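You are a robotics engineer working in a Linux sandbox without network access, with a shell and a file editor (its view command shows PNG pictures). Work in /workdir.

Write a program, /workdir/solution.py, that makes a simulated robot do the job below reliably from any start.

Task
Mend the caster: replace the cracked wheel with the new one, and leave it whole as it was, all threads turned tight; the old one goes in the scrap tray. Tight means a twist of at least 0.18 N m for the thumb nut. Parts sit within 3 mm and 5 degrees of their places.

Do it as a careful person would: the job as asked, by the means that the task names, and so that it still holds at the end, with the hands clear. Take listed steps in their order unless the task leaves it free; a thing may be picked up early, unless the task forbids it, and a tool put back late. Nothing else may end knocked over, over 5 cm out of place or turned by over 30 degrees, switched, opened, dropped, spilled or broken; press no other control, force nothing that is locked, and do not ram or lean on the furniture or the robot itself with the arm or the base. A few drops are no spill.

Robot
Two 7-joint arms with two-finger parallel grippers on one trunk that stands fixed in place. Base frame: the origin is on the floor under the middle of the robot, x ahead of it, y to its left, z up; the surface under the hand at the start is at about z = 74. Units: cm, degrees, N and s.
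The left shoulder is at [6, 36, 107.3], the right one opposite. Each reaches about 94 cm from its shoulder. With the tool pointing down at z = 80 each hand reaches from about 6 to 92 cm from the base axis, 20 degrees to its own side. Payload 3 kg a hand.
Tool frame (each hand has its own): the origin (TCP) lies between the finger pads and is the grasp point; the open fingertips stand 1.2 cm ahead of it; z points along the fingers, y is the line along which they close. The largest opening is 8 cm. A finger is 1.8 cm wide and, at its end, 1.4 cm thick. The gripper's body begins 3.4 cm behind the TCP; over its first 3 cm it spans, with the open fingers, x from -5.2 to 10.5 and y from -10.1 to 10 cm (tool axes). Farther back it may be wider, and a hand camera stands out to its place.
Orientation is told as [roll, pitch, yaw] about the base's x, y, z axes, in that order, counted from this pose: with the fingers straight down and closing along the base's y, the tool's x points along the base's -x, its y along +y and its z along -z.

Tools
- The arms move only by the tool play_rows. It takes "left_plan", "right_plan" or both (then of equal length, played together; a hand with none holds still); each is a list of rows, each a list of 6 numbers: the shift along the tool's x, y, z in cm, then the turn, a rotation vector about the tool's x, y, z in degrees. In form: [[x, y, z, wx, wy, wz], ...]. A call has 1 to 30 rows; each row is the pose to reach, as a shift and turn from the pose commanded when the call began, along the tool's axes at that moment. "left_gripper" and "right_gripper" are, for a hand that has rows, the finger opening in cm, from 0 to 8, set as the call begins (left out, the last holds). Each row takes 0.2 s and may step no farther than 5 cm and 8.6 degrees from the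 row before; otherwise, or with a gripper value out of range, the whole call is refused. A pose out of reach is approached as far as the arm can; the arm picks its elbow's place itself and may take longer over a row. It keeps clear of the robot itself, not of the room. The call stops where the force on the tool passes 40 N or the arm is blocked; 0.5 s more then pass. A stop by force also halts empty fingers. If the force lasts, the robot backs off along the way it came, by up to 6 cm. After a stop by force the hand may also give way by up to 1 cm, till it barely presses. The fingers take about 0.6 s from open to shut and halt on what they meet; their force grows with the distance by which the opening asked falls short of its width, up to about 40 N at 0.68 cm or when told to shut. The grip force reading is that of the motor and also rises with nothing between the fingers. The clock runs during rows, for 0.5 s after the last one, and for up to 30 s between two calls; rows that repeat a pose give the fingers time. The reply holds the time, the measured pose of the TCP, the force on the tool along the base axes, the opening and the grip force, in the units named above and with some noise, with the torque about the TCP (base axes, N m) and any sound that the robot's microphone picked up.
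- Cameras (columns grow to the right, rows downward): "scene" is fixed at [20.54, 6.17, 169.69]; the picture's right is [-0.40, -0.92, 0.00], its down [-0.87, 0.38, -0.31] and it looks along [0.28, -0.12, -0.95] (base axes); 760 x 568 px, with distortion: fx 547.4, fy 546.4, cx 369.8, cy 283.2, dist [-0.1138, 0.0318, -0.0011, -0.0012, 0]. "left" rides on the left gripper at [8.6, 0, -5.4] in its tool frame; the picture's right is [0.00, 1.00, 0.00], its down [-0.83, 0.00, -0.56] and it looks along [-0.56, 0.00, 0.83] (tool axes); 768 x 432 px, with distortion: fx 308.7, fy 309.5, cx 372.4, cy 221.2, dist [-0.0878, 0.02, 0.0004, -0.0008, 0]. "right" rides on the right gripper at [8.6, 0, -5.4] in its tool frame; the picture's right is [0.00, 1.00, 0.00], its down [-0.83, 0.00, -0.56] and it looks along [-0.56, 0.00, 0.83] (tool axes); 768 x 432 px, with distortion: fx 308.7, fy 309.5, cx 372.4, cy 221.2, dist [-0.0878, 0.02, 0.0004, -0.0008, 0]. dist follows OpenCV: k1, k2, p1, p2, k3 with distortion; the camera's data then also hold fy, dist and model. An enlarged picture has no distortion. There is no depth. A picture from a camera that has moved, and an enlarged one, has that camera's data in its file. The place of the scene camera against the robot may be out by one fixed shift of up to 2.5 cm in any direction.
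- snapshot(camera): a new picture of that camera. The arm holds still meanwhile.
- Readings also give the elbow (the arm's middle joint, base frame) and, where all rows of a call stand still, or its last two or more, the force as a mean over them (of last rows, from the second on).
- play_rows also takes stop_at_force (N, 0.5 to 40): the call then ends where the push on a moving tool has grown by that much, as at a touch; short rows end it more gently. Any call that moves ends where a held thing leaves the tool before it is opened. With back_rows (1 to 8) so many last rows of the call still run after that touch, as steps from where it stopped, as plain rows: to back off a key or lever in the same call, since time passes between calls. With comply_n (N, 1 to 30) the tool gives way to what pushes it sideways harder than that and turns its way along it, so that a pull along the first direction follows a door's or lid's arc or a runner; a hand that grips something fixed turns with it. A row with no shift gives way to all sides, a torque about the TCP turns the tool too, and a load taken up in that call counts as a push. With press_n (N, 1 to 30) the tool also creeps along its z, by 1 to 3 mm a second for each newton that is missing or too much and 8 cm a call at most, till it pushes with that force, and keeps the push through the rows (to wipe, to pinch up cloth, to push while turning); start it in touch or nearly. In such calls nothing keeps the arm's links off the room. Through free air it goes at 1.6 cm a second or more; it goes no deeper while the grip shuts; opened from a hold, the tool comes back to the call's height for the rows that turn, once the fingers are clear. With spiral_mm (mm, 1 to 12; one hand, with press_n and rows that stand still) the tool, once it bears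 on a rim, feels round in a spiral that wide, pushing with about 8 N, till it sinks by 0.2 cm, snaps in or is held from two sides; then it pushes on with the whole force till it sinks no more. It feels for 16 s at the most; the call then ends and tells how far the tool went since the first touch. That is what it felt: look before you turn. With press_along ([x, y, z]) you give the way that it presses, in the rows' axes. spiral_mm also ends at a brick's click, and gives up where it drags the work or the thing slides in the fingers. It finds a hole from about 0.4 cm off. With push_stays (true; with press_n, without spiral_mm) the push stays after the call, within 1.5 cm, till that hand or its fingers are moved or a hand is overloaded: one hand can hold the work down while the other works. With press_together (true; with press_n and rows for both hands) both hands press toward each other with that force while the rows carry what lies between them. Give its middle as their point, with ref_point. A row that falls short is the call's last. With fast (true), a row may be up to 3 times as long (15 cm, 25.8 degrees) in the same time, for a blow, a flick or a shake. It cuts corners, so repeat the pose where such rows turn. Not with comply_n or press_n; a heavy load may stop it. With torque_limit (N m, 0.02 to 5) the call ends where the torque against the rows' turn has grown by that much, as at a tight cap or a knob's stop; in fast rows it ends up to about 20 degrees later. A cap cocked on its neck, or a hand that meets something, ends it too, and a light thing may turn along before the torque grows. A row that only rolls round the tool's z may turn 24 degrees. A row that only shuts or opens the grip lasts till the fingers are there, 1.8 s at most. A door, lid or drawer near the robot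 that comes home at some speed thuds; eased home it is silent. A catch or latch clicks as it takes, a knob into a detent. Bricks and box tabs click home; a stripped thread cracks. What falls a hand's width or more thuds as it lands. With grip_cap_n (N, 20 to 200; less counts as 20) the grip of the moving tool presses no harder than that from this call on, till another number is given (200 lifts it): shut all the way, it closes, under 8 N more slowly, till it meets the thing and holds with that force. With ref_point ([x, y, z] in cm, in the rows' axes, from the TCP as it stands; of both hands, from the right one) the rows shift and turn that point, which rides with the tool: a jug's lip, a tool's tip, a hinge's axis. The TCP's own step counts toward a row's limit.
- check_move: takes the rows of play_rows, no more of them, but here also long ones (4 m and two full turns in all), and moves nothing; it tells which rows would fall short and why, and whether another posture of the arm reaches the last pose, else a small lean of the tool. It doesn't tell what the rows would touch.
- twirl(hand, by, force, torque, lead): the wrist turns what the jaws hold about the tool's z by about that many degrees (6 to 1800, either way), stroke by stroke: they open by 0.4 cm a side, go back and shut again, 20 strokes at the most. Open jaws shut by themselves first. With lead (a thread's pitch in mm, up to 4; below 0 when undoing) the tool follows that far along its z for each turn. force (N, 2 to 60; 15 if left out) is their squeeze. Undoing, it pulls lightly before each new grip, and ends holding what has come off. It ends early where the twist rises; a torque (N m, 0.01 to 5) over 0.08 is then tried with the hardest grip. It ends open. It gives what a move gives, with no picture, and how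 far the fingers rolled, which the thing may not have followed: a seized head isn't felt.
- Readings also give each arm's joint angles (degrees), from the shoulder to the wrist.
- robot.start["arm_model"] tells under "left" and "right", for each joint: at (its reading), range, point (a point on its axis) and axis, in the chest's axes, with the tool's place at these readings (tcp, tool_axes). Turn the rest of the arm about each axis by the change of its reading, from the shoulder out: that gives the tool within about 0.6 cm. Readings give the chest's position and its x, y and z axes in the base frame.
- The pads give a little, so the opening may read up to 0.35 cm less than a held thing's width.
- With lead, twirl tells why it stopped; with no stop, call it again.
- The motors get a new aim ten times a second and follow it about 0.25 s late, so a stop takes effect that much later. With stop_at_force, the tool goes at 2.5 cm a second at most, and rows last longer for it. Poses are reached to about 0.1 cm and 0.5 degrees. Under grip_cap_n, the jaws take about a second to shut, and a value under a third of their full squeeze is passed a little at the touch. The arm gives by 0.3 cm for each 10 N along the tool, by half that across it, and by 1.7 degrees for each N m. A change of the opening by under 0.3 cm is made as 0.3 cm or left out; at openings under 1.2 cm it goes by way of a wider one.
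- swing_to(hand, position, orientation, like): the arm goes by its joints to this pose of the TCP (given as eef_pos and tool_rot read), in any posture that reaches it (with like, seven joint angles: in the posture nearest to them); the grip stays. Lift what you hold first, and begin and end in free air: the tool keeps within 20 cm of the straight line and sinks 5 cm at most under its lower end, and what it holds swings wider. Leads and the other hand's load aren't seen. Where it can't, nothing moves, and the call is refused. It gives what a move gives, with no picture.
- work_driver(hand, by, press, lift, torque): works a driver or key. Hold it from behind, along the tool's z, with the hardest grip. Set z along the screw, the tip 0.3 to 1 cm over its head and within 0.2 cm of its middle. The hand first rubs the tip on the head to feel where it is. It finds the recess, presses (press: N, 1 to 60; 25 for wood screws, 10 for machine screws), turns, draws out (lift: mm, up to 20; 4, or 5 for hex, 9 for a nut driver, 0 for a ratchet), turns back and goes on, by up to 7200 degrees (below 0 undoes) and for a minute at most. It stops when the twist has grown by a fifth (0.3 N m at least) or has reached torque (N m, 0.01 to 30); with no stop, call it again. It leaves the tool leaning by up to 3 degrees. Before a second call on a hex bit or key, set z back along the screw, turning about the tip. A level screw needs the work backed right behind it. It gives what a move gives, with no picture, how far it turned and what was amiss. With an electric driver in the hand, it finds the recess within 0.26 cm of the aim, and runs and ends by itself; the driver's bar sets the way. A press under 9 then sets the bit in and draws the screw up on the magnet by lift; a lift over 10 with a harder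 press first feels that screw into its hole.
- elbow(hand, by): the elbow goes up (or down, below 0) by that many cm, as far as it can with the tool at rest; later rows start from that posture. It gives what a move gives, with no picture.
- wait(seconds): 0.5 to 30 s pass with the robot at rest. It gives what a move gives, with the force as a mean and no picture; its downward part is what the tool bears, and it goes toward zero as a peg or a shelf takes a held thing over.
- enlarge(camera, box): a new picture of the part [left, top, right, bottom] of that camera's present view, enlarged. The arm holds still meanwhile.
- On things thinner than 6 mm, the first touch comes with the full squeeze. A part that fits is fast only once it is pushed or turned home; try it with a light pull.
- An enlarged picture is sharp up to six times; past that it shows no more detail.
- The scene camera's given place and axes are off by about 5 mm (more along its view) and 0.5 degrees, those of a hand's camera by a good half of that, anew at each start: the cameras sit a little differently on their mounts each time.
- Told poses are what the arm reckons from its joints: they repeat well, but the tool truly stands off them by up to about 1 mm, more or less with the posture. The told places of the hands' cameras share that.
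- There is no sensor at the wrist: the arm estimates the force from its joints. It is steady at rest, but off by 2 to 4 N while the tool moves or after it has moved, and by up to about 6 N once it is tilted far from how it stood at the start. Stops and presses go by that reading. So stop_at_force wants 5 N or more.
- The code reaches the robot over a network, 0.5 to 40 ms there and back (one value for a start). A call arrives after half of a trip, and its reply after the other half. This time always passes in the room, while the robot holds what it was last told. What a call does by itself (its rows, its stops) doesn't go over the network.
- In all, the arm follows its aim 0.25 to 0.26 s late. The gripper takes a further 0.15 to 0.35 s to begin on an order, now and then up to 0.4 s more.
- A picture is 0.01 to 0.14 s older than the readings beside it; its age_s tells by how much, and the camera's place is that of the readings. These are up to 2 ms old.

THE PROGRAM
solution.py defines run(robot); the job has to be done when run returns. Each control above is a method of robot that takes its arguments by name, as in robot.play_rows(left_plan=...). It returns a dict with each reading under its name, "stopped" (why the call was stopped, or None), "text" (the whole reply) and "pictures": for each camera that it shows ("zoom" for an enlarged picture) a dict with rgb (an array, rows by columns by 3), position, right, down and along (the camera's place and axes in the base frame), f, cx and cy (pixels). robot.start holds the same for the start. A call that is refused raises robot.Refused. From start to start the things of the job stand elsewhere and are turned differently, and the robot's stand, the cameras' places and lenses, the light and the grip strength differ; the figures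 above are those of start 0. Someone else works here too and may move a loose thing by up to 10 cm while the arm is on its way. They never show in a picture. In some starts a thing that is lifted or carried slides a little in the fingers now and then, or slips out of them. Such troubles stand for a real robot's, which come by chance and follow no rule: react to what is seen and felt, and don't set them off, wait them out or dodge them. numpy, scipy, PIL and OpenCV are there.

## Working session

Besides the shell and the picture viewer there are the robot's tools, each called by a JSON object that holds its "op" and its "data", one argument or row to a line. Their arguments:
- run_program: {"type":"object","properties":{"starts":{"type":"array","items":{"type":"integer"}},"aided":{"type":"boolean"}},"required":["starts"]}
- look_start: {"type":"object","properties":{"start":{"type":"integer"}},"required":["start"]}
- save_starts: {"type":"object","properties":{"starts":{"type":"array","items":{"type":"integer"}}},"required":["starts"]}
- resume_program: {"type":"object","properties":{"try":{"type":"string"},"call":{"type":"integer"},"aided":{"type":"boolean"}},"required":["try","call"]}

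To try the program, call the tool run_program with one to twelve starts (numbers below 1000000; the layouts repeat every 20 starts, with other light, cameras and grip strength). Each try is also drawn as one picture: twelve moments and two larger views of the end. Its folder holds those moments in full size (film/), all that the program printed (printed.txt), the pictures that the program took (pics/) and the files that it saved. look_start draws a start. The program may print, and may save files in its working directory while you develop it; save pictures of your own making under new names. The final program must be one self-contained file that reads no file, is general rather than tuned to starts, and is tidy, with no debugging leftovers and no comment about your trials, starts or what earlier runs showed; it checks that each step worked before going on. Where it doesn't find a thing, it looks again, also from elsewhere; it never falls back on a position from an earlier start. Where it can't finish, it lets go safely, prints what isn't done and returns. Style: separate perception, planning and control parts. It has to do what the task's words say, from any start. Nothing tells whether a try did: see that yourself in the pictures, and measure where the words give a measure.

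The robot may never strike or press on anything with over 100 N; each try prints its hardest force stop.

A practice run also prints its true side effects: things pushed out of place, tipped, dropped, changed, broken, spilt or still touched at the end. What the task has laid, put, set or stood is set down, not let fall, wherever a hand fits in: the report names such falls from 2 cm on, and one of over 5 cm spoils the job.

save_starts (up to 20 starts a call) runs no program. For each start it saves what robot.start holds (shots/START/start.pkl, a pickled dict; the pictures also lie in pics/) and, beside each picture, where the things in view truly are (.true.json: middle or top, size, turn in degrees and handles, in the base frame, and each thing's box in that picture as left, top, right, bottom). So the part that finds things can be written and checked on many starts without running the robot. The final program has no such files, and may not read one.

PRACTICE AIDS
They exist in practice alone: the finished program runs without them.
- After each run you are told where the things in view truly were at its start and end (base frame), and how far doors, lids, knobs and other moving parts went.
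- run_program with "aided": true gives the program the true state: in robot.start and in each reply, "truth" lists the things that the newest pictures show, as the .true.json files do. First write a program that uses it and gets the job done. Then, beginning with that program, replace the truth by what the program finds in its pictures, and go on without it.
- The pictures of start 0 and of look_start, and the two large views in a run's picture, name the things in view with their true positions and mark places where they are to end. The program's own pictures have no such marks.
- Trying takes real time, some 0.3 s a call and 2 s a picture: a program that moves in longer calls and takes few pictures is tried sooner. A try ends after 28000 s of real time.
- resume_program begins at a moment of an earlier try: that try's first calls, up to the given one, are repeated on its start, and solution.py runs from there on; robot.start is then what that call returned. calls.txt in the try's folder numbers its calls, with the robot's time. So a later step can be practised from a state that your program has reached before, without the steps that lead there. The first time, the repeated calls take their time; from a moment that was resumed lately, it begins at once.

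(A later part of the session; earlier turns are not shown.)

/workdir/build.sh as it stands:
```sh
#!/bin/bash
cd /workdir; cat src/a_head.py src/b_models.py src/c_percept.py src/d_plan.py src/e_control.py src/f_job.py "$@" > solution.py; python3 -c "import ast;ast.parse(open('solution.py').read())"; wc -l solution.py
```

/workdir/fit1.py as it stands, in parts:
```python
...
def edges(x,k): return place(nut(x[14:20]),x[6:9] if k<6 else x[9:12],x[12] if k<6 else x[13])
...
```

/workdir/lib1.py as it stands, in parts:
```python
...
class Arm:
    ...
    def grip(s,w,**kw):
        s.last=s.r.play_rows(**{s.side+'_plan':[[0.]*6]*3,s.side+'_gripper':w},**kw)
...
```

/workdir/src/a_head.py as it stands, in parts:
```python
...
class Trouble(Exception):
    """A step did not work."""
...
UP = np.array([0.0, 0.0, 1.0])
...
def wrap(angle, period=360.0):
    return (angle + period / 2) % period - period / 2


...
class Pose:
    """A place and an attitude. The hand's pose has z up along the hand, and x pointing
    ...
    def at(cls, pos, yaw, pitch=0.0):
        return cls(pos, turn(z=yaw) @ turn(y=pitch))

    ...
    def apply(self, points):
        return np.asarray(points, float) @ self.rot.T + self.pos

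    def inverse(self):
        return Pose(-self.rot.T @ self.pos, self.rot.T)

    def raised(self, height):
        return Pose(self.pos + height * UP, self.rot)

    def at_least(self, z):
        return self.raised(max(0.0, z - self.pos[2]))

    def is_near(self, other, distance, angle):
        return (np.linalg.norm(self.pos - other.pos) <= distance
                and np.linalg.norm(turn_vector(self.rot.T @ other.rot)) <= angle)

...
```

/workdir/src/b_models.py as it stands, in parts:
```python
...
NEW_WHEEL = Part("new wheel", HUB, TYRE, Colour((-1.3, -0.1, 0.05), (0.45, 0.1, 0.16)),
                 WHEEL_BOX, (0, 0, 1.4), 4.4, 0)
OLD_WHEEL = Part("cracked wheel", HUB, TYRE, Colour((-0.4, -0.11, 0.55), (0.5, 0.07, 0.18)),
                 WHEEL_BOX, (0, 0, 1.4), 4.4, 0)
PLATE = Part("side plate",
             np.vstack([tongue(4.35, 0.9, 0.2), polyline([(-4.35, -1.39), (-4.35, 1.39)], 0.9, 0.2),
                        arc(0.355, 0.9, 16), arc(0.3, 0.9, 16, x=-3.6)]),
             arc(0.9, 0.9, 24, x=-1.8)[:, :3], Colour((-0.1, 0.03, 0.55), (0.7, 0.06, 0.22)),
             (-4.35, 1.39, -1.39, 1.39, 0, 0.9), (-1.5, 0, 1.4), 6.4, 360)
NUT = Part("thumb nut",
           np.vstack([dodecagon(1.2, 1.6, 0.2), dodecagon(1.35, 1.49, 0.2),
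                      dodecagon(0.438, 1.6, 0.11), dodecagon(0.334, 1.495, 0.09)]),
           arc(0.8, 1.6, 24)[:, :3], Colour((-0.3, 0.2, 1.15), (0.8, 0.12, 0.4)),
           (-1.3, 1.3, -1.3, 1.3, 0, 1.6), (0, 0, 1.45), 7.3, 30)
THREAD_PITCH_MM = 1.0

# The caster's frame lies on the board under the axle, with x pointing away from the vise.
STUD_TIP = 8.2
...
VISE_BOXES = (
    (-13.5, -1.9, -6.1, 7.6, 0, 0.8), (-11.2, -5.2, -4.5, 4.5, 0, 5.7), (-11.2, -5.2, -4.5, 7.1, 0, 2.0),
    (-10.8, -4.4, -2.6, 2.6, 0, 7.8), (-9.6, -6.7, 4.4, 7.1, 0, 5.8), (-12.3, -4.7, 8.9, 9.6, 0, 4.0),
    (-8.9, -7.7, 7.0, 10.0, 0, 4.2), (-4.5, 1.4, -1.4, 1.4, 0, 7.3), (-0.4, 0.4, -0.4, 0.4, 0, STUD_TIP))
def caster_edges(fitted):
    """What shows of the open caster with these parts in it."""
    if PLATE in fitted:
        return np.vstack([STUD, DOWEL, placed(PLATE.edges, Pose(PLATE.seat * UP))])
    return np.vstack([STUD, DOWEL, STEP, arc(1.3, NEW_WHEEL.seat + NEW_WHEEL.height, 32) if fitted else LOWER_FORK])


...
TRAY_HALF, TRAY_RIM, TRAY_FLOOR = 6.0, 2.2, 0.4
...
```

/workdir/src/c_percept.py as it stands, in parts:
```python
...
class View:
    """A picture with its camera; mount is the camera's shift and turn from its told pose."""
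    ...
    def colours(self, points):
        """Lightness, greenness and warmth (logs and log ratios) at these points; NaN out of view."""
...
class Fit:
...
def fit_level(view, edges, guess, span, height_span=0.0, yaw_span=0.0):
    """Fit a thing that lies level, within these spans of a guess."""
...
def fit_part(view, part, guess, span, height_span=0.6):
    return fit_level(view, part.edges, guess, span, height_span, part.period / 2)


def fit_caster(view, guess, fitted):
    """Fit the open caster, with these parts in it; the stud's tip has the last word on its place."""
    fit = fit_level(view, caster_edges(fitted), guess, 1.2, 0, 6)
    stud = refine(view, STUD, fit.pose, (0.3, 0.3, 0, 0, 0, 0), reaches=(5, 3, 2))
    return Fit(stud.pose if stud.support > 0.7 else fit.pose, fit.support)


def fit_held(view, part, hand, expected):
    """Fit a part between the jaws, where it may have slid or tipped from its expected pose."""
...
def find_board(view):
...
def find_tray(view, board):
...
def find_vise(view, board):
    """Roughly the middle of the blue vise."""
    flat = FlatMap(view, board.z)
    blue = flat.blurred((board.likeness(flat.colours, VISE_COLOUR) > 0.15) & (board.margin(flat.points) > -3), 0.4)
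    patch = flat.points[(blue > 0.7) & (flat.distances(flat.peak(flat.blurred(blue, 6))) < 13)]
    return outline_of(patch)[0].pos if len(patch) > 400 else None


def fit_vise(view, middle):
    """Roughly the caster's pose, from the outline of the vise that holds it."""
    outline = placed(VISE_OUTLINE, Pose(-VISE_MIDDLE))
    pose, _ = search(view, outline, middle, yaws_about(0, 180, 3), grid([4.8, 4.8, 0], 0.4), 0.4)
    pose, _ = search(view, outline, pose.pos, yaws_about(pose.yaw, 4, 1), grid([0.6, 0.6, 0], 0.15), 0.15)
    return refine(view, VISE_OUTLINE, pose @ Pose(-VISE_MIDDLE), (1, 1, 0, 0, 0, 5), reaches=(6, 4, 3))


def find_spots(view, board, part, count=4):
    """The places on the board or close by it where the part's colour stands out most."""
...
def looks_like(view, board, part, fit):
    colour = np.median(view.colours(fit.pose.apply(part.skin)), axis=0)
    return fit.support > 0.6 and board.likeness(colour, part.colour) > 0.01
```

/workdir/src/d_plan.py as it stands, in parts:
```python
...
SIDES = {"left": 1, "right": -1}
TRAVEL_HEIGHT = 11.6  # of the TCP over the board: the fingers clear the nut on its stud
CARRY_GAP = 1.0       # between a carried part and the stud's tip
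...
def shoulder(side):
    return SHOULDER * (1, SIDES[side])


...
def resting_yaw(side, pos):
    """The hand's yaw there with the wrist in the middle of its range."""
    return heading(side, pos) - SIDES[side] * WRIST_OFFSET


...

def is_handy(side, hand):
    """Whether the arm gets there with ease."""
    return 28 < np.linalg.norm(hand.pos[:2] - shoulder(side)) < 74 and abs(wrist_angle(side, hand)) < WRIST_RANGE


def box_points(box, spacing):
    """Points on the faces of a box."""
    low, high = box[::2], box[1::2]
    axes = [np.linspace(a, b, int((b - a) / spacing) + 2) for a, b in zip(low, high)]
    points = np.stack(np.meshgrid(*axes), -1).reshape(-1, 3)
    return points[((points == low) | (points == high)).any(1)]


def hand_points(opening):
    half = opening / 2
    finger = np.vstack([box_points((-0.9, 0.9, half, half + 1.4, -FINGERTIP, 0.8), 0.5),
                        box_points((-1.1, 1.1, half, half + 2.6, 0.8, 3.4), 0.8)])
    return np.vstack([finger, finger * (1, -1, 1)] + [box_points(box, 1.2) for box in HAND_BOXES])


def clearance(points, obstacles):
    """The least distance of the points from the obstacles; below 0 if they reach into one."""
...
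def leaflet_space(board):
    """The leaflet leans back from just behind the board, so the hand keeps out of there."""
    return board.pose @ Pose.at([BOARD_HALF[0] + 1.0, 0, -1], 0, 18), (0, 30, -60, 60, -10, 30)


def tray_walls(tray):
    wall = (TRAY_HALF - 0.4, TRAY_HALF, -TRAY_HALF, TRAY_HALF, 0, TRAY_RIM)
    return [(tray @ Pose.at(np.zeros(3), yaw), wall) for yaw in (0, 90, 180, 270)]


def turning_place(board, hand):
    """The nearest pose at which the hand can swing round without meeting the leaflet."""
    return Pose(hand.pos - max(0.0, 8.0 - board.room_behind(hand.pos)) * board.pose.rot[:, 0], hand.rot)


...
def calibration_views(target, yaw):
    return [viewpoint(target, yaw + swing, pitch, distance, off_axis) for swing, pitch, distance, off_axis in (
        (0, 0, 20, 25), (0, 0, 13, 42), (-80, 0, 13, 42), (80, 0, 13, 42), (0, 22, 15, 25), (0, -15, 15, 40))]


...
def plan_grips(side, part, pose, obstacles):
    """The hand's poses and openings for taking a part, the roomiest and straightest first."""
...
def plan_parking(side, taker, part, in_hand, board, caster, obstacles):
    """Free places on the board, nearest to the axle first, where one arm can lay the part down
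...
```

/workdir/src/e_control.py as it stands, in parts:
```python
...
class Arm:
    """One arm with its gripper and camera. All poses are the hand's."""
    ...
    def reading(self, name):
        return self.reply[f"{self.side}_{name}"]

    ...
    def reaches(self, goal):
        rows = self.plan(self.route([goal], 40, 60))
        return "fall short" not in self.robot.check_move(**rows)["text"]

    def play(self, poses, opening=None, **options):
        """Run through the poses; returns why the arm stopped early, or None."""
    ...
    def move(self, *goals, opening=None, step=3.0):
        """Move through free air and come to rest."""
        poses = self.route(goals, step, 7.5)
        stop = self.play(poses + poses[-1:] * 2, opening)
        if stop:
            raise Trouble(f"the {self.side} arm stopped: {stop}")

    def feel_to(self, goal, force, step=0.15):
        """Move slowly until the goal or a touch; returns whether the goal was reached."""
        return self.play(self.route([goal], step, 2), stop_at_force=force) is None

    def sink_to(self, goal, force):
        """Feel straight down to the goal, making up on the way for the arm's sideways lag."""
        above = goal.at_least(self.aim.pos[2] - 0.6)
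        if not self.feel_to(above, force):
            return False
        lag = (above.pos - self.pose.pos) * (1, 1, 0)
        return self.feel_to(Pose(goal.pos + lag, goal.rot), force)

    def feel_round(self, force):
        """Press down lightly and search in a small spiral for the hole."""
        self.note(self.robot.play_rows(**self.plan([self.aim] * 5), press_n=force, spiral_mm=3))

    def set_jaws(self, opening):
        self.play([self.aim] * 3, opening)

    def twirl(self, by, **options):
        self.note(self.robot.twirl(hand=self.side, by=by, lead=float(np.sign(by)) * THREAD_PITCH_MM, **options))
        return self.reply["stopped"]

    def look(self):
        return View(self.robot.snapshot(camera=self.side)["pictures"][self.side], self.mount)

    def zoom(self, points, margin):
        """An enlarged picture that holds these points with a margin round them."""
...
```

```bash
cd /workdir && cat > src/f_job.py <<'EOF'
# ======================================================================================
# The job
# ======================================================================================

class Bench:
    """What is known of the work place, and the ways of looking at it."""

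    def __init__(self, robot):
        self.right, self.left = Arm(robot, "right"), Arm(robot, "left")
        self.arm = self.left  # the one that is out over the board
        self.board = self.tray = self.caster = None
        self.fitted = [OLD_WHEEL, PLATE, NUT]  # the parts in the caster
        self.places = {}                       # where the other parts were last seen
        self.bumps = []                        # places where the hand met something unforeseen
        self.held, self.in_hand = None, None   # the part in the jaws, and its pose there

    def obstacles(self, but=None):
        return ([leaflet_space(self.board)] + [(self.caster, box) for box in VISE_BOXES] + tray_walls(self.tray)
                + [(pose, part.box) for part, pose in self.places.items() if part is not but]
                + [(self.seat(part), part.box) for part in self.fitted if but not in self.fitted])

    def seat(self, part):
        return self.caster.raised(part.seat)

    def safe_z(self):
        if self.held is None:
            return self.board.z + TRAVEL_HEIGHT
        hanging = (Pose(np.zeros(3), self.arm.aim.rot) @ self.in_hand).apply(box_points(self.held.box, 9))
        return self.board.z + max(STUD_TIP + CARRY_GAP - hanging[:, 2].min(), TRAVEL_HEIGHT - 1.0)

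    def travel(self, goal, opening=None):
        """Take the hand over the goal, at a height that clears all on the board."""
        if self.board is None:
            self.arm.move(goal, opening=opening)
            return
        start, end = self.arm.aim.at_least(self.safe_z()), goal.at_least(self.safe_z())
        way = [] if start.is_near(end, 3, 10) else [turning_place(self.board, pose) for pose in (start, end)]
        if start.pos[2] > self.arm.aim.pos[2] + 1.0:
            self.arm.move(start)
        self.arm.move(start, *way, end, opening=opening)

    def park(self):
        self.travel(Pose([36, 38 * SIDES[self.arm.side], 110]))

    def use(self, arm):
        if arm is not self.arm:
            self.park()
            self.arm = arm

    def arm_for(self, point, wanted):
        other = self.left if wanted is self.right else self.right
        return wanted if is_within_reach(wanted.side, point) or not is_within_reach(other.side, point) else other

    def overviews(self):
        """Pictures of the work place from above, from one place after another."""
        for along in (0, -20, 20):
            middle = Pose([49, -4, 116]) if self.board is None else self.board.pose.raised(40)
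            hand = middle @ Pose.at([0, along, 0], 0, 15)
            for _ in range(8):
                if self.arm.reaches(hand):
                    self.travel(hand, opening=None if self.held else 8)
                    yield self.arm.look()
                    break
                inward = shoulder(self.arm.side) - hand.pos[:2]
                hand = Pose(hand.pos + np.r_[4 * inward / np.linalg.norm(inward), -1], hand.rot)

    def update(self, view):
        """Note where the tray and the vise stand in an overview; returns whether both were seen."""
        tray, middle = find_tray(view, self.board), find_vise(view, self.board)
        self.tray = tray or self.tray
        if middle is None:
            return False
        fit = fit_vise(self.arm.zoom(middle + [[0, 0, 0], [0, 0, 8]], 11), middle)
        if fit.support > 0.55:
            self.caster = fit.pose
        return tray is not None and fit.support > 0.55

    def survey(self):
        self.use(self.right)
        self.board = next(filter(None, map(find_board, self.overviews())), None)
        if self.board is None:
            raise Trouble("the work board is not to be seen")
        for view in self.overviews():
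            self.board = find_board(view) or self.board
            if self.update(view):
                return
        raise Trouble("the vise or the scrap tray is not to be seen")

    def calibrate(self, part, guess, yaw):
        """Find how the working arm's camera sits on its mount; returns the part's exact pose."""
        top, views = guess.apply(part.middle + part.height * UP), []
        for hand in calibration_views(top, yaw):
            hand = hand.at_least(self.safe_z())
            if clearance(hand.apply(hand_points(8)), self.obstacles()) > 0.5 and self.arm.reaches(hand):
                self.travel(hand)
                views.append(self.arm.zoom(top[None], part.width / 2 + 1.8))
        result = calibrate(views, part, guess)
        if result is None:
            raise Trouble(f"the views of the {part.name} do not agree")
        self.arm.mount, pose = result
        return pose

    def measure_caster(self):
        """Calibrate on the nut, which also gives the exact place of the caster and height of the board."""
        nut = self.calibrate(NUT, self.seat(NUT), self.caster.yaw + 180)
        self.caster = Pose(nut.pos - NUT.seat * UP, self.caster.rot)
        self.tray = self.tray.raised(self.caster.pos[2] - self.board.z)
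        self.board.pose = self.board.pose.raised(self.caster.pos[2] - self.board.z)

    def face_caster(self):
        self.use(self.right)
        self.travel(self.caster @ Pose.at([-6, 0, 0], 180))

    def see_caster(self):
        """Measure the open caster; if it is not where it was, look for the vise again."""
        overviews = self.overviews()
        while True:
            self.face_caster()
            view = self.arm.zoom(self.caster.apply(caster_edges(self.fitted)[:, :3]), 1.0)
            fit = fit_caster(view, self.caster, self.fitted)
            if fit.support > 0.55:
                self.caster = fit.pose
                return
            if not any(map(self.update, overviews)):
                raise Trouble("the caster is not to be seen")

    def see_tray(self):
        """Look at the tray from just above; if it is not where it was, look for it again."""
        overviews = self.overviews()
        while True:
            self.travel(Pose.at(self.tray.pos, resting_yaw(self.arm.side, self.tray.pos)))
            tray = find_tray(self.arm.look(), self.board)
            if tray:
                self.tray = tray
                return
            if not any(map(self.update, overviews)):
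                raise Trouble("the scrap tray is not to be seen")

    def see_in_caster(self, part):
        """The part's pose if it is on the axle or the stud, else None."""
        self.face_caster()
        guess = self.seat(part).raised(0.3)
        view = self.arm.zoom(guess.apply(part.edges[:, :3]), 1.2)
        fit = fit_level(view, part.edges, guess, 1.2, 0.6, min(part.period / 2, 30))
        self.fitted = [other for other in self.fitted if other is not part]
        if not looks_like(view, self.board, part, fit) or fit.pose.pos[2] < self.seat(part).pos[2] - 0.4:
            return None
        self.fitted.append(part)
        return fit.pose

    def see_lying(self, part, guess, span, arm):
        """The part's pose if it lies about there, else None."""
        middle = guess.apply(part.middle)
        self.use(self.arm_for(middle, arm))
        for swing in (0, -90 * SIDES[self.arm.side]):
            hand = Pose.at(middle, self.board.pose.yaw + swing).at_least(self.safe_z())
            if clearance(hand.apply(hand_points(8)), [leaflet_space(self.board)]) < 0 or not self.arm.reaches(hand):
                continue
            self.travel(hand)
            view = self.arm.zoom(middle[None] + part.height * UP, span + 3.0)
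            fit = fit_part(view, part, guess, span)
            if looks_like(view, self.board, part, fit):
                self.places[part] = fit.pose
                if not self.arm.mount.any():
                    self.places[part] = self.calibrate(part, fit.pose, resting_yaw(self.arm.side, middle))
                return self.places[part]
        return None

    def locate(self, part, arm):
        """Find a part: where it was last seen, or else anywhere on and about the board."""
        last = self.places.pop(part, None)
        pose = self.see_lying(part, last, 1.5, arm) if last else self.see_in_caster(part)
        return pose or self.search(part, arm)

    def search(self, part, arm):
        for view in self.overviews():
            self.update(view)
            for spot in find_spots(view, self.board, part):
                pose = self.see_lying(part, Pose(spot - part.middle), 2.0, arm)
                if pose:
                    return pose
            pose = self.see_in_caster(part)
            if pose:
                return pose
        raise Trouble(f"the {part.name} is not to be found")

    def holds(self):
        return self.held is not None and abs(self.arm.opening - self.held.width + 0.1) < 0.4

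    def see_held(self):
        """Measure how the part sits in the jaws; returns its pose."""
        part, hand = self.held, self.arm.pose
        if not self.holds():
            raise Trouble(f"the {part.name} is not in the jaws")
        view = self.arm.zoom((hand @ self.in_hand).apply(part.edges[:, :3]), 0.6)
        fit = fit_held(view, part, hand, self.in_hand)
        if fit.support < 0.55:
            raise Trouble(f"the {part.name} sits askew in the jaws")
        self.in_hand = hand.inverse() @ fit.pose
        return fit.pose


class Mender(Bench):
    """The handling of the parts."""

    TOUCH, PULL = 8.0, 12.0  # N; the vise stands loose and takes little more
    TWIST = 0.3              # N m, well over what counts as tight

    def reach_for(self, part, pose):
        """Put the open jaws round a part."""
        grips = plan_grips(self.arm.side, part, pose, self.obstacles(but=part))
        hand, opening = next((grip for grip in grips[:12] if self.arm.reaches(grip[0])), (None, None))
        if hand is None:
            raise Trouble(f"the hand does not get at the {part.name}")
        self.travel(hand, opening)
        if not self.arm.sink_to(hand, self.TOUCH + 1, slow=part.height + 0.5):
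            raise Trouble(f"the fingers met something by the {part.name}")

    def unscrew(self, nut):
        """Turn the nut off its thread; it ends in the jaws."""
        for _ in range(6):
            self.reach_for(NUT, nut)
            if "come off" in (self.arm.twirl(-1800, force=30, torque=1.0) or ""):
                return
            nut = self.see_in_caster(NUT)
            if nut is None:
                raise Trouble("the thumb nut has left its stud")
        raise Trouble("the thumb nut does not come off")

    def lift(self):
        return self.arm.feel_to(self.arm.aim.at_least(self.safe_z()), self.PULL, step=0.4)

    def pick(self, part, pose):
        if part is NUT and part in self.fitted:
            self.unscrew(pose)
            in_hand = Pose.at(part.grip, 15).inverse()
        else:
            self.reach_for(part, pose)
            in_hand = self.arm.pose.inverse() @ pose
        self.arm.set_jaws(0)
        self.held, self.in_hand = part, in_hand
        if not self.holds():
            raise Trouble(f"the jaws missed the {part.name}")
        self.places.pop(part, None)
        self.fitted = [other for other in self.fitted if other is not part]
        if not self.lift():
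            raise Trouble(f"the {part.name} did not come up with the hand")
        self.see_held()

    def is_held_straight(self):
        return self.in_hand.tilt < 4 and (self.held is not PLATE or abs(self.in_hand.yaw) > 90)

    def release(self):
        self.arm.set_jaws(min(self.held.width + 1.2, 8.0))
        self.held = None

    def set_down(self, pose):
        """Lower the held part until it stands at about this pose, and let go."""
        part, hand = self.held, pose @ self.in_hand.inverse()
        self.travel(hand)
        self.arm.sink_to(hand.raised(-0.5), self.TOUCH - 1, slow=2.0)
        if not self.holds():
            self.places[part] = pose
            raise Trouble(f"the {part.name} slipped out of the jaws")
        if self.arm.pose.pos[2] > hand.pos[2] + 1.0:
            self.bumps.append((pose, part.box))
            raise Trouble(f"the {part.name} met something on its way down")
        self.release()
        self.places[part] = pose

    def lay_aside(self, taker=None):
        self.set_down(plan_parking(self.arm.side, (taker or self.right).side, self.held, self.in_hand,
                                   self.board, self.caster, self.obstacles() + self.bumps))

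    def lay_in_tray(self):
        self.see_tray()
        self.see_held()
        self.set_down(Pose.at(self.tray.pos + TRAY_FLOOR * UP, self.arm.aim.yaw + self.in_hand.yaw))

    def fit_on(self):
        """Lower the held part over the stud to its seat; the nut also gets its first turns."""
        part = self.held
        self.see_caster()
        self.see_held()
        seat = self.seat(part).raised(THREAD_LENGTH if part is NUT else 0.0)
        if part is not PLATE:
            seat = seat @ Pose.at(np.zeros(3), 180 + self.in_hand.yaw)
        hand = seat @ self.in_hand.inverse()
        self.travel(hand)
        self.arm.sink_to(hand.raised(-0.4), self.TOUCH)
        if self.see_held().pos[2] > seat.pos[2] + 0.22:
            self.arm.feel_round(self.TOUCH)
            if self.see_held().pos[2] > seat.pos[2] + 0.25:
                raise Trouble(f"the {part.name} does not go down over the stud")
        if part is NUT:
            self.held = None
            self.arm.twirl(1800, force=30, torque=self.TWIST)
        else:
            self.release()
        self.fitted.append(part)

    def is_aside(self, part, pose):
        return part not in self.fitted

    def is_in_tray(self, part, pose):
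        return part not in self.fitted and np.abs(self.tray.inverse().apply(pose.pos)[:2]).max() < TRAY_HALF - 1.5

    def is_on_stud(self, part, pose):
        return part in self.fitted

    def is_seated(self, part, pose):
        return (part in self.fitted and pose.pos[2] < self.seat(part).pos[2] + 0.25
                and (part is not PLATE or abs(wrap(pose.yaw - self.caster.yaw)) < 3))

    def recover(self):
        """After a trouble: put down what is still held, and get the fingers clear."""
        if self.holds() and self.lift() and self.holds():
            self.lay_aside()
        elif self.held:
            self.release()
        self.arm.feel_to(self.arm.aim.at_least(self.safe_z()), self.PULL, step=0.4)

    def bring(self, part, is_there, put, arm):
        """Find, take and put a part until it is seen to be where it should."""
        for _ in range(10):
            try:
                self.recover()
                pose = self.locate(part, arm)
                if is_there(part, pose):
                    return
                self.pick(part, pose)
                if self.arm is arm and self.is_held_straight():
                    put()
                else:
                    self.lay_aside(arm)
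            except Trouble as trouble:
                print(f"Trouble: {trouble}.")
        raise Trouble(f"the {part.name} did not get to its place")

    def try_twist(self, nut):
        """Turn the gripped nut on in small steps; returns the greatest twist that it held at rest."""
        self.reach_for(NUT, nut)
        self.arm.set_jaws(0)
        self.arm.play([self.arm.aim] * 4)
        idle, twist = self.arm.reading("torque")[2], 0.0
        for _ in range(14):
            self.arm.play([self.arm.aim @ Pose.at(np.zeros(3), -1.5)] * 4)
            twist = max(twist, self.arm.reading("torque")[2] - idle)
            if twist >= self.TWIST:
                break
        self.arm.set_jaws(NUT.width + 1.2)
        return twist

    def tighten(self):
        stop = None
        for _ in range(10):
            self.bring(NUT, self.is_on_stud, self.fit_on, self.right)
            nut = self.see_in_caster(NUT)
            if nut is None:
                continue
            if stop and self.is_seated(NUT, nut):
                twist = self.try_twist(nut)
                if twist >= self.TWIST - 0.03:
                    print(f"The thumb nut is seated and holds a twist of {twist:.2f} N m.")
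                    return
            else:
                self.reach_for(NUT, nut)
            stop = self.arm.twirl(1800, force=30, torque=self.TWIST)
        raise Trouble("the thumb nut does not get tight")

    def prepare(self):
        for tries_left in (2, 1, 0):
            try:
                self.survey()
                self.measure_caster()
                self.search(NEW_WHEEL, self.right)
                return
            except Trouble:
                if not tries_left:
                    raise

    def scrap_old_wheel(self):
        self.bring(OLD_WHEEL, self.is_in_tray, self.lay_in_tray, self.arm_for(self.tray.pos, self.right))

    def steps(self):
        right = self.right
        return [("find the caster, the tray and the new wheel", self.prepare),
                ("take off the thumb nut", lambda: self.bring(NUT, self.is_aside, self.lay_aside, right)),
                ("take off the side plate", lambda: self.bring(PLATE, self.is_aside, self.lay_aside, right)),
                ("put the cracked wheel in the tray", self.scrap_old_wheel),
                ("fit the new wheel", lambda: self.bring(NEW_WHEEL, self.is_seated, self.fit_on, right)),
                ("fit the side plate", lambda: self.bring(PLATE, self.is_seated, self.fit_on, right)),
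                ("fit and tighten the thumb nut", self.tighten)]

    def withdraw(self):
        if self.board is not None:
            self.recover()
        self.park()


def run(robot):
    mender = Mender(robot)
    steps = mender.steps()
    try:
        while steps:
            name, step = steps[0]
            step()
            print(f"Done: {name}.")
            steps.pop(0)
    except (Trouble, robot.Refused) as trouble:
        print(f"Stopped: {trouble}. Not done: {'; '.join(name for name, _ in steps)}.")
    try:
        mender.withdraw()
    except (Trouble, robot.Refused) as trouble:
        print(f"The hand could not be drawn back: {trouble}.")
EOF
python3 - <<'EOF'
s=open('/workdir/src/e_control.py').read()
a=s.index('    def sink_to('); b=s.index('    def feel_round(')
s=s[:a]+'''    def sink_to(self, goal, force, slow=np.inf):
        """Feel straight down to the goal, the last stretch slowly."""
        if goal.pos[2] + slow < self.aim.pos[2] and not self.feel_to(goal.raised(slow), force, step=0.45):
            return False
        return self.feel_to(goal, force)

'''+s[b:]
open('/workdir/src/e_control.py','w').write(s)
s=open('/workdir/src/d_plan.py').read()
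s=s.replace('''def is_handy(''','''def is_within_reach(side, point):
    return np.linalg.norm(point[:2] - shoulder(side)) < 77


def is_handy(''')
open('/workdir/src/d_plan.py','w').write(s)
s=open('/workdir/src/b_models.py').read()
s=s.replace("THREAD_PITCH_MM = 1.0","THREAD_PITCH_MM = 1.0\nTHREAD_LENGTH = 0.6  # how far the nut goes down from its first turn to its seat")
open('/workdir/src/b_models.py','w').write(s)
EOF
cat > devlog.py <<'EOF'


# ---- development logging ----
import pickle, functools
np.set_printoptions(suppress=True,linewidth=220,precision=2)
_LOG=open('log.txt','w'); _N=[0]; _VIEWS=[]
def _log(*a): print(*a,file=_LOG,flush=True)
def _f(x):
    if isinstance(x,Pose): return f"P({x.pos} y{x.yaw:.1f} t{x.tilt:.1f})"
    if isinstance(x,Fit): return f"Fit({_f(x.pose)} s{x.support:.2f})"
    if isinstance(x,Part): return x.name
    if isinstance(x,Arm): return x.side
    if isinstance(x,View): return f"V{getattr(x,'n','?')}"
    if isinstance(x,Board): return f"B({_f(x.pose)} {x.colour})"
    if isinstance(x,(list,tuple)): return '['+', '.join(_f(y) for y in x[:6])+']'
    if isinstance(x,np.ndarray): return str(x) if x.size<7 else 'arr'
    if isinstance(x,float): return f"{x:.2f}"
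    if callable(x): return getattr(x,'__name__','')
    return str(x)[:110]
def _wrap(owner,name,pre=False,extra=None):
    fn=owner[name] if isinstance(owner,dict) else getattr(owner,name)
    @functools.wraps(fn)
    def w(*a,**k):
        args=' '.join(_f(x) for x in a if not isinstance(x,(Bench,Board)))
        if pre: _log(f'[{_N[0]}] >',name,args)
        r=fn(*a,**k)
        if not pre: _log(f'[{_N[0]}]    ',name,args,'->',_f(r),extra(a,r) if extra else '')
        return r
    if isinstance(owner,dict): owner[name]=w
    else: setattr(owner,name,w)
def _st(a,r):
    A=a[0]; return f"| at {_f(A.pose)} F{A.reading('force')} w{A.opening} g{A.reading('grip_force')} {str(A.reply['stopped'])[:70]} {A.reply.get('fingers rolled','')} {'HEARD' if 'heard' in A.reply['text'] else ''}"
for n in ('find_board','find_tray','find_vise','fit_vise','find_spots','fit_held','fit_caster','calibrate','plan_parking'): _wrap(globals(),n)
_wrap(globals(),'looks_like',extra=lambda a,r: np.median(a[0].colours(a[3].pose.apply(a[2].skin)),axis=0)-a[1].colour)
for n in ('sink_to','feel_round','set_jaws','twirl'): _wrap(Arm,n,extra=_st)
_wrap(Mender,'lift',extra=lambda a,r:_st([a[0].arm],r))
_wrap(Bench,'see_held',extra=lambda a,r:'in hand '+_f(a[0].in_hand))
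_wrap(Mender,'try_twist')
for n in ('pick','set_down','fit_on','bring','locate','search'): _wrap(Mender,n,pre=True)
_vi=View.__init__
def _vinit(s,p,m):
    _vi(s,p,m); s.n=len(_VIEWS); _VIEWS.append(1)
    q={k:v for k,v in p.items() if k!='rgb'}; q['jpg']=cv2.imencode('.jpg',p['rgb'][:,:,::-1],[1,96])[1].tobytes(); q['mount']=m; q['call']=_N[0]
    with open('views.pkl','ab') as f: pickle.dump(q,f)
View.__init__=_vinit
class _R:
    def __init__(s,r): s.r=r; s.start=r.start; s.Refused=r.Refused
    def __getattr__(s,n):
        def c(**k):
            _N[0]+=1; r=getattr(s.r,n)(**k)
            if 'heard' in r['text'] or 'left the tool' in r['text']: _log(f'[{_N[0]}] !!',r.get('stopped'),[l for l in r['text'].split('\n') if 'heard' in l],r.get('right_eef_pos'))
            return r
        return c
_run=run; _print=print
def print(*a,**k):
    _print(*a,**k)
    if not k: _log(f'[{_N[0]}] ##',*a)
def run(robot): _run(_R(robot))
EOF
./build.sh devlog.py
```

```text
1273 solution.py
```

{"op": "run_program", "data": {
  "starts": [2,6]
}}

```text
start 2: the program ran to its end; ended at 854 s after 254 calls; force stops 0; side effects: none; picture: runs/015_start2/film.png
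truly, at the start (base frame, cm): caster vise middle [56.3, 0.1, 79.0], turned -107.0 degrees; new wheel middle [62.7, -20.1, 75.8], turned 173.0 degrees; side plate middle [53.2, -3.7, 81.8], turned -107.0 degrees; thumb nut middle [52.8, -5.1, 83.0], turned -107.0 degrees; cracked wheel middle [52.8, -5.1, 80.2], turned -107.0 degrees; scrap tray top [53.4, 18.7, 75.3], turned -13.0 degrees; scrap tray middle [53.4, 18.7, 76.0], turned -13.0 degrees; caster work board middle [56.0, 7.1, 74.4], turned -90.0 degrees; caster leaflet middle [87.7, 15.7, 87.3], turned -94.0 degrees
truly, at the end (base frame, cm): caster vise middle [56.3, 0.0, 79.0], turned -107.0 degrees; new wheel middle [52.7, -5.2, 80.2], turned -178.0 degrees; side plate middle [53.2, -3.8, 81.8], turned -107.0 degrees; thumb nut middle [52.7, -5.2, 83.0], turned 34.0 degrees; cracked wheel middle [53.4, 18.5, 76.2], turned -91.0 degrees; scrap tray top [53.4, 18.7, 75.3], turned -13.0 degrees; scrap tray middle [53.4, 18.7, 76.0], turned -13.0 degrees
Done: find the caster, the tray and the new wheel.
Done: take off the thumb nut.
Done: take off the side plate.
Done: put the cracked wheel in the tray.
Done: fit the new wheel.
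Done: fit the side plate.
The thumb nut is seated and holds a twist of 0.33 N m.
Done: fit and tighten the thumb nut.

start 6: the program ran to its end; ended at 929 s after 337 calls; force stops 0; side effects: none; picture: runs/015_start6/film.png
truly, at the start (base frame, cm): caster vise middle [73.1, -3.2, 79.0], turned -46.0 degrees; new wheel middle [75.4, -28.7, 75.8], turned -122.0 degrees; side plate middle [74.9, -7.8, 81.8], turned -46.0 degrees; thumb nut middle [75.9, -8.9, 83.0], turned -46.0 degrees; cracked wheel middle [75.9, -8.9, 80.2], turned -46.0 degrees; scrap tray top [65.9, 25.7, 75.3], turned -90.0 degrees; scrap tray middle [65.9, 25.7, 76.0], turned -90.0 degrees; caster work board middle [74.9, 0.7, 74.4], turned -90.0 degrees
truly, at the end (base frame, cm): caster vise middle [73.1, -3.4, 79.0], turned -47.0 degrees; new wheel middle [75.8, -9.2, 80.2], turned -47.0 degrees; side plate middle [74.8, -8.1, 81.8], turned -48.0 degrees; thumb nut middle [75.8, -9.2, 83.0], turned 121.0 degrees; cracked wheel middle [65.7, 25.8, 76.2], turned 52.0 degrees; scrap tray top [65.9, 25.7, 75.3], turned -90.0 degrees
Done: find the caster, the tray and the new wheel.
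Done: take off the thumb nut.
Done: take off the side plate.
Done: put the cracked wheel in the tray.
Done: fit the new wheel.
Done: fit the side plate.
Trouble: the right arm stopped: stopped in row 6 (right hand): the held thing left the tool; the commanded pose is now the measured one.
Trouble: the thumb nut did not come up with the hand.
Trouble: the thumb nut sits askew in the jaws.
The thumb nut is seated and holds a twist of 0.37 N m.
Done: fit and tighten the thumb nut.
```

```bash
cd /workdir; grep -n "" runs/015_start6/log.txt | sed -n '/Done: fit the side plate/,$p' | cut -d: -f2- | cut -c1-230
```

```text
[209] ## Done: fit the side plate.
[209] > bring thumb nut is_on_stud fit_on right
[210] > locate thumb nut right
[214]     looks_like V47 thumb nut Fit(P([ 76.41 -18.75  74.93] y116.8 t0.0) s0.80) -> True [-0.45  0.22  1.18]
[214] > pick thumb nut P([ 76.41 -18.75  74.93] y116.8 t0.0)
[218]     sink_to right P([ 76.41 -18.75  76.38] y41.8 t0.0) 9.00 -> True | at P([ 76.4  -18.81  76.43] y41.8 t0.1) F[-1.5, -0.7, -1.3] w4.62 g0.0 None  
[219]     set_jaws right 0 -> None | at P([ 76.4  -18.83  76.45] y41.8 t0.1) F[-1.9, 0.3, 0.0] w2.53 g42.0 None  
[221]     lift  -> True | at P([ 76.41 -18.8   85.79] y41.8 t0.1) F[-3.8, 0.8, -0.6] w2.53 g42.0 None  
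[222]     fit_held V48 thumb nut P([ 76.41 -18.8   85.79] y41.8 t0.1) P([ 0.05  0.04 -1.5 ] y75.0 t0.1) -> Fit(P([ 76.44 -18.8   84.33] y117.6 t0.2) s0.79) 
[222]     see_held  -> P([ 76.44 -18.8   84.33] y117.6 t0.2) in hand P([ 0.03 -0.02 -1.46] y75.8 t0.2)
[222] > fit_on 
[223] !! stopped in row 6 (right hand): the held thing left the tool; the commanded pose is now the measured one ['heard: thud'] [75.06, -14.76, 85.75]
[223] ## Trouble: the right arm stopped: stopped in row 6 (right hand): the held thing left the tool; the commanded pose is now the measured one.
[224]     set_jaws right 3.80 -> None | at P([ 75.06 -14.75  85.74] y67.0 t0.2) F[-1.8, -0.5, -0.1] w3.8 g0.2 None  
[225] > locate thumb nut right
[227]     looks_like V49 thumb nut Fit(P([75.97 -9.14 81.88] y-48.6 t0.0) s0.28) -> False [-0.54  0.04  0.57]
[227] > search thumb nut right
[233]     find_tray V50 -> P([66.12 25.38 75.03] y0.0 t0.0) 
[233]     find_vise V50 -> [71.63 -2.47 75.03] 
[234]     fit_vise V51 [71.63 -2.47 75.03] -> Fit(P([75.79 -9.01 75.03] y-47.0 t0.0) s0.67) 
[234]     find_spots V50 thumb nut -> [[ 75.25 -16.25  75.03]] 
[237]     looks_like V52 thumb nut Fit(P([ 75.67 -16.42  74.96] y-16.3 t0.0) s0.78) -> True [-0.48  0.22  1.2 ]
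[237] > pick thumb nut P([ 75.67 -16.42  74.96] y-16.3 t0.0)
[241]     sink_to right P([ 75.67 -16.42  76.67] y58.7 t25.0) 9.00 -> True | at P([ 75.69 -16.43  76.71] y58.5 t25.1) F[-3.2, 0.7, -0.2] w4.6 g0.1 None  
[242]     set_jaws right 0 -> None | at P([ 75.67 -16.42  76.7 ] y58.5 t25.0) F[-3.3, 0.7, 0.1] w2.53 g41.7 None  
[243] !! stopped in row 11 (right hand): the held thing left the tool; the commanded pose is now the measured one [] [75.68, -16.42, 80.58]
[243]     lift  -> False | at P([ 75.68 -16.42  80.58] y58.5 t25.0) F[-1.2, -0.8, -0.8] w1.52 g0.1 stopped in row 11 (right hand): the held thing left the tool; the comm  
[243] ## Trouble: the thumb nut did not come up with the hand.
[244]     set_jaws right 3.80 -> None | at P([ 75.68 -16.42  80.57] y58.5 t25.0) F[-1.7, -0.6, -0.9] w3.8 g0.0 None  
[245] > locate thumb nut right
[247]     looks_like V53 thumb nut Fit(P([76.   -9.11 81.81] y-45.4 t0.0) s0.30) -> False [-0.51  0.05  0.57]
[247] > search thumb nut right
[253]     find_tray V54 -> P([66.12 25.38 75.03] y0.0 t0.0) 
[253]     find_vise V54 -> [71.64 -2.46 75.03] 
[254]     fit_vise V55 [71.64 -2.46 75.03] -> Fit(P([75.78 -8.99 75.03] y-46.9 t0.0) s0.67) 
[254]     find_spots V54 thumb nut -> [[ 75.5  -16.75  75.03]] 
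[257]     looks_like V56 thumb nut Fit(P([ 75.86 -16.73  74.97] y10.0 t0.0) s0.74) -> True [-0.5   0.22  1.19]
[257] > pick thumb nut P([ 75.86 -16.73  74.97] y10.0 t0.0)
[261]     sink_to right P([ 75.86 -16.73  76.68] y55.0 t25.0) 9.00 -> True | at P([ 75.91 -16.74  76.68] y55.1 t25.1) F[-2.4, 0.1, -1.5] w4.55 g0.0 None  
[262]     set_jaws right 0 -> None | at P([ 75.91 -16.75  76.69] y55.1 t25.1) F[-2.3, -1.6, -0.5] w2.51 g41.9 None  
[264]     lift  -> True | at P([ 75.86 -16.78  85.99] y55.1 t25.1) F[-2.1, 0.8, -1.4] w2.51 g41.7 None  
[265]     fit_held V57 thumb nut P([ 75.86 -16.78  85.99] y55.1 t25.1) P([-0.74  0.05 -1.54] y-45.1 t25.1) -> Fit(P([ 75.75 -17.17  84.4 ] y9.4 t8.3) s0.40) 
[265] ## Trouble: the thumb nut sits askew in the jaws.
[266]     lift  -> True | at P([ 75.85 -16.77  85.95] y55.1 t25.1) F[-1.9, 1.3, -1.5] w2.51 g42.0 None  
[266]     plan_parking right right thumb nut P([-0.74  0.05 -1.54] y-45.1 t25.1) P([75.78 -8.99 75.03] y-46.9 t0.0) [[P([93.25  0.75 74.03] y0.0 t18.0), [0, 30, -60, 60, -10, 30]], [P([75.78 -8.99 75.03] y-46.9 t0.0), [-13.50, -1.
[266] > set_down P([ 76.25 -18.75  75.03] y87.9 t0.0)
[269]     sink_to right P([ 76.28 -18.7   76.24] y133.1 t25.1) 7.00 -> False | at P([ 76.26 -18.73  76.71] y133.2 t25.3) F[-2.0, 0.7, 0.7] w2.51 g41.6 stopped in row 14 (right hand): the force on the tool changed by as mu  
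[270]     set_jaws right 3.80 -> None | at P([ 76.26 -18.73  76.71] y133.2 t25.3) F[-2.0, 0.8, 0.7] w3.82 g0.0 None  
[272] > locate thumb nut right
[276]     looks_like V58 thumb nut Fit(P([ 76.33 -18.74  74.95] y89.7 t0.0) s0.78) -> True [-0.41  0.21  1.18]
[276] > pick thumb nut P([ 76.33 -18.74  74.95] y89.7 t0.0)
[280]     sink_to right P([ 76.33 -18.74  76.4 ] y44.7 t0.0) 9.00 -> True | at P([ 76.35 -18.75  76.4 ] y44.5 t0.5) F[-1.5, 0.3, 0.3] w4.6 g0.1 None  
[281]     set_jaws right 0 -> None | at P([ 76.34 -18.74  76.39] y44.5 t0.5) F[-1.5, 0.2, 0.1] w2.62 g41.5 None  
[283]     lift  -> True | at P([ 76.31 -18.73  85.62] y44.5 t0.5) F[-3.9, -1.4, -1.9] w2.62 g41.9 None  
[284]     fit_held V59 thumb nut P([ 76.31 -18.73  85.62] y44.5 t0.5) P([-0.02  0.03 -1.45] y45.2 t0.5) -> Fit(P([ 76.34 -18.78  84.28] y89.5 t0.2) s0.83) 
[284]     see_held  -> P([ 76.34 -18.78  84.28] y89.5 t0.2) in hand P([-0.03 -0.05 -1.34] y45.0 t0.3)
[284] > fit_on 
[286]     fit_caster V60 P([75.78 -8.99 75.03] y-46.9 t0.0) [new wheel, side plate] -> Fit(P([75.83 -8.97 75.03] y-47.2 t0.0) s0.83) 
[287]     fit_held V61 thumb nut P([71.7  -4.63 85.52] y132.7 t0.2) P([-0.03 -0.05 -1.34] y45.0 t0.3) -> Fit(P([71.76 -4.7  84.18] y177.3 t0.5) s0.84) 
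[287]     see_held  -> P([71.76 -4.7  84.18] y177.3 t0.5) in hand P([-0.09  0.01 -1.34] y44.6 t0.4)
[289]     sink_to right P([75.78 -8.91 83.87] y132.8 t0.4) 8.00 -> False | at P([75.83 -8.92 84.32] y132.7 t0.2) F[-2.2, 0.7, -1.0] w2.62 g42.1 stopped in row 12 (right hand): the force on the tool changed by as mu  
[290]     fit_held V62 thumb nut P([75.83 -8.92 84.32] y132.7 t0.2) P([-0.09  0.01 -1.34] y44.6 t0.4) -> Fit(P([75.86 -8.94 82.94] y177.0 t0.3) s0.84) 
[290]     see_held  -> P([75.86 -8.94 82.94] y177.0 t0.3) in hand P([-0.04 -0.01 -1.38] y44.3 t0.2)
[291]     twirl right 1800 -> None | at P([75.82 -8.93 83.97] y-87.8 t1.0) F[-2.3, 0.5, -1.5] w4.14 g0.0 None 1120.0 
[292] > locate thumb nut right
[295]     looks_like V63 thumb nut Fit(P([75.78 -9.01 82.6 ] y-45.4 t0.0) s0.95) -> True [-0.81  0.26  1.3 ]
[297]     looks_like V64 thumb nut Fit(P([75.79 -9.01 82.6 ] y-45.5 t0.0) s0.94) -> True [-0.85  0.26  1.31]
[301]     sink_to right P([75.79 -9.01 84.05] y119.5 t0.0) 9.00 -> True | at P([75.81 -8.93 84.03] y119.6 t0.2) F[-2.9, -0.2, -0.3] w4.65 g0.0 None  
[302]     twirl right 1800 -> None | at P([75.84 -9.03 83.6 ] y-55.7 t0.7) F[-1.8, 0.4, -0.2] w4.16 g0.1 None 1117.0 
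[302] > bring thumb nut is_on_stud fit_on right
[303] > locate thumb nut right
[306]     looks_like V65 thumb nut Fit(P([75.77 -9.03 82.31] y-58.6 t0.0) s0.96) -> True [-0.93  0.28  1.36]
[308]     looks_like V66 thumb nut Fit(P([75.78 -9.04 82.31] y-58.6 t0.0) s0.95) -> True [-0.75  0.25  1.28]
[312]     sink_to right P([75.78 -9.04 83.76] y136.4 t0.0) 9.00 -> True | at P([75.72 -9.08 83.72] y136.6 t0.2) F[-3.1, -2.2, -0.2] w4.55 g0.0 None  
[313]     twirl right 1800 -> the twist at the wrist rose to the torque asked for | at P([75.78 -9.   83.68] y119.1 t0.1) F[-4.0, -1.1, 0.7] w4.14 g0.1 the twist at the wrist rose to the torque asked for 62.0 
[313] > bring thumb nut is_on_stud fit_on right
[314] > locate thumb nut right
[316]     looks_like V67 thumb nut Fit(P([75.77 -9.08 82.3 ] y-59.1 t0.0) s0.96) -> True [-0.87  0.27  1.32]
[318]     looks_like V68 thumb nut Fit(P([75.76 -9.08 82.3 ] y-59.2 t0.0) s0.95) -> True [-0.74  0.25  1.27]
[322]     sink_to right P([75.76 -9.08 83.75] y135.8 t0.0) 9.00 -> True | at P([75.76 -9.13 83.76] y135.6 t0.2) F[-2.3, 0.3, 1.1] w4.55 g0.0 None  
[323]     set_jaws right 0 -> None | at P([75.8  -9.1  83.78] y135.6 t0.2) F[-1.2, 1.9, 1.3] w2.6 g41.7 None  
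[334]     set_jaws right 3.80 -> None | at P([75.78 -9.08 83.79] y122.3 t0.1) F[-3.6, 0.8, -0.6] w3.82 g0.0 None  
[334]     try_twist P([75.76 -9.08 82.3 ] y-59.2 t0.0) -> 0.37 
[334] ## The thumb nut is seated and holds a twist of 0.37 N m.
[334] ## Done: fit and tighten the thumb nut.
```

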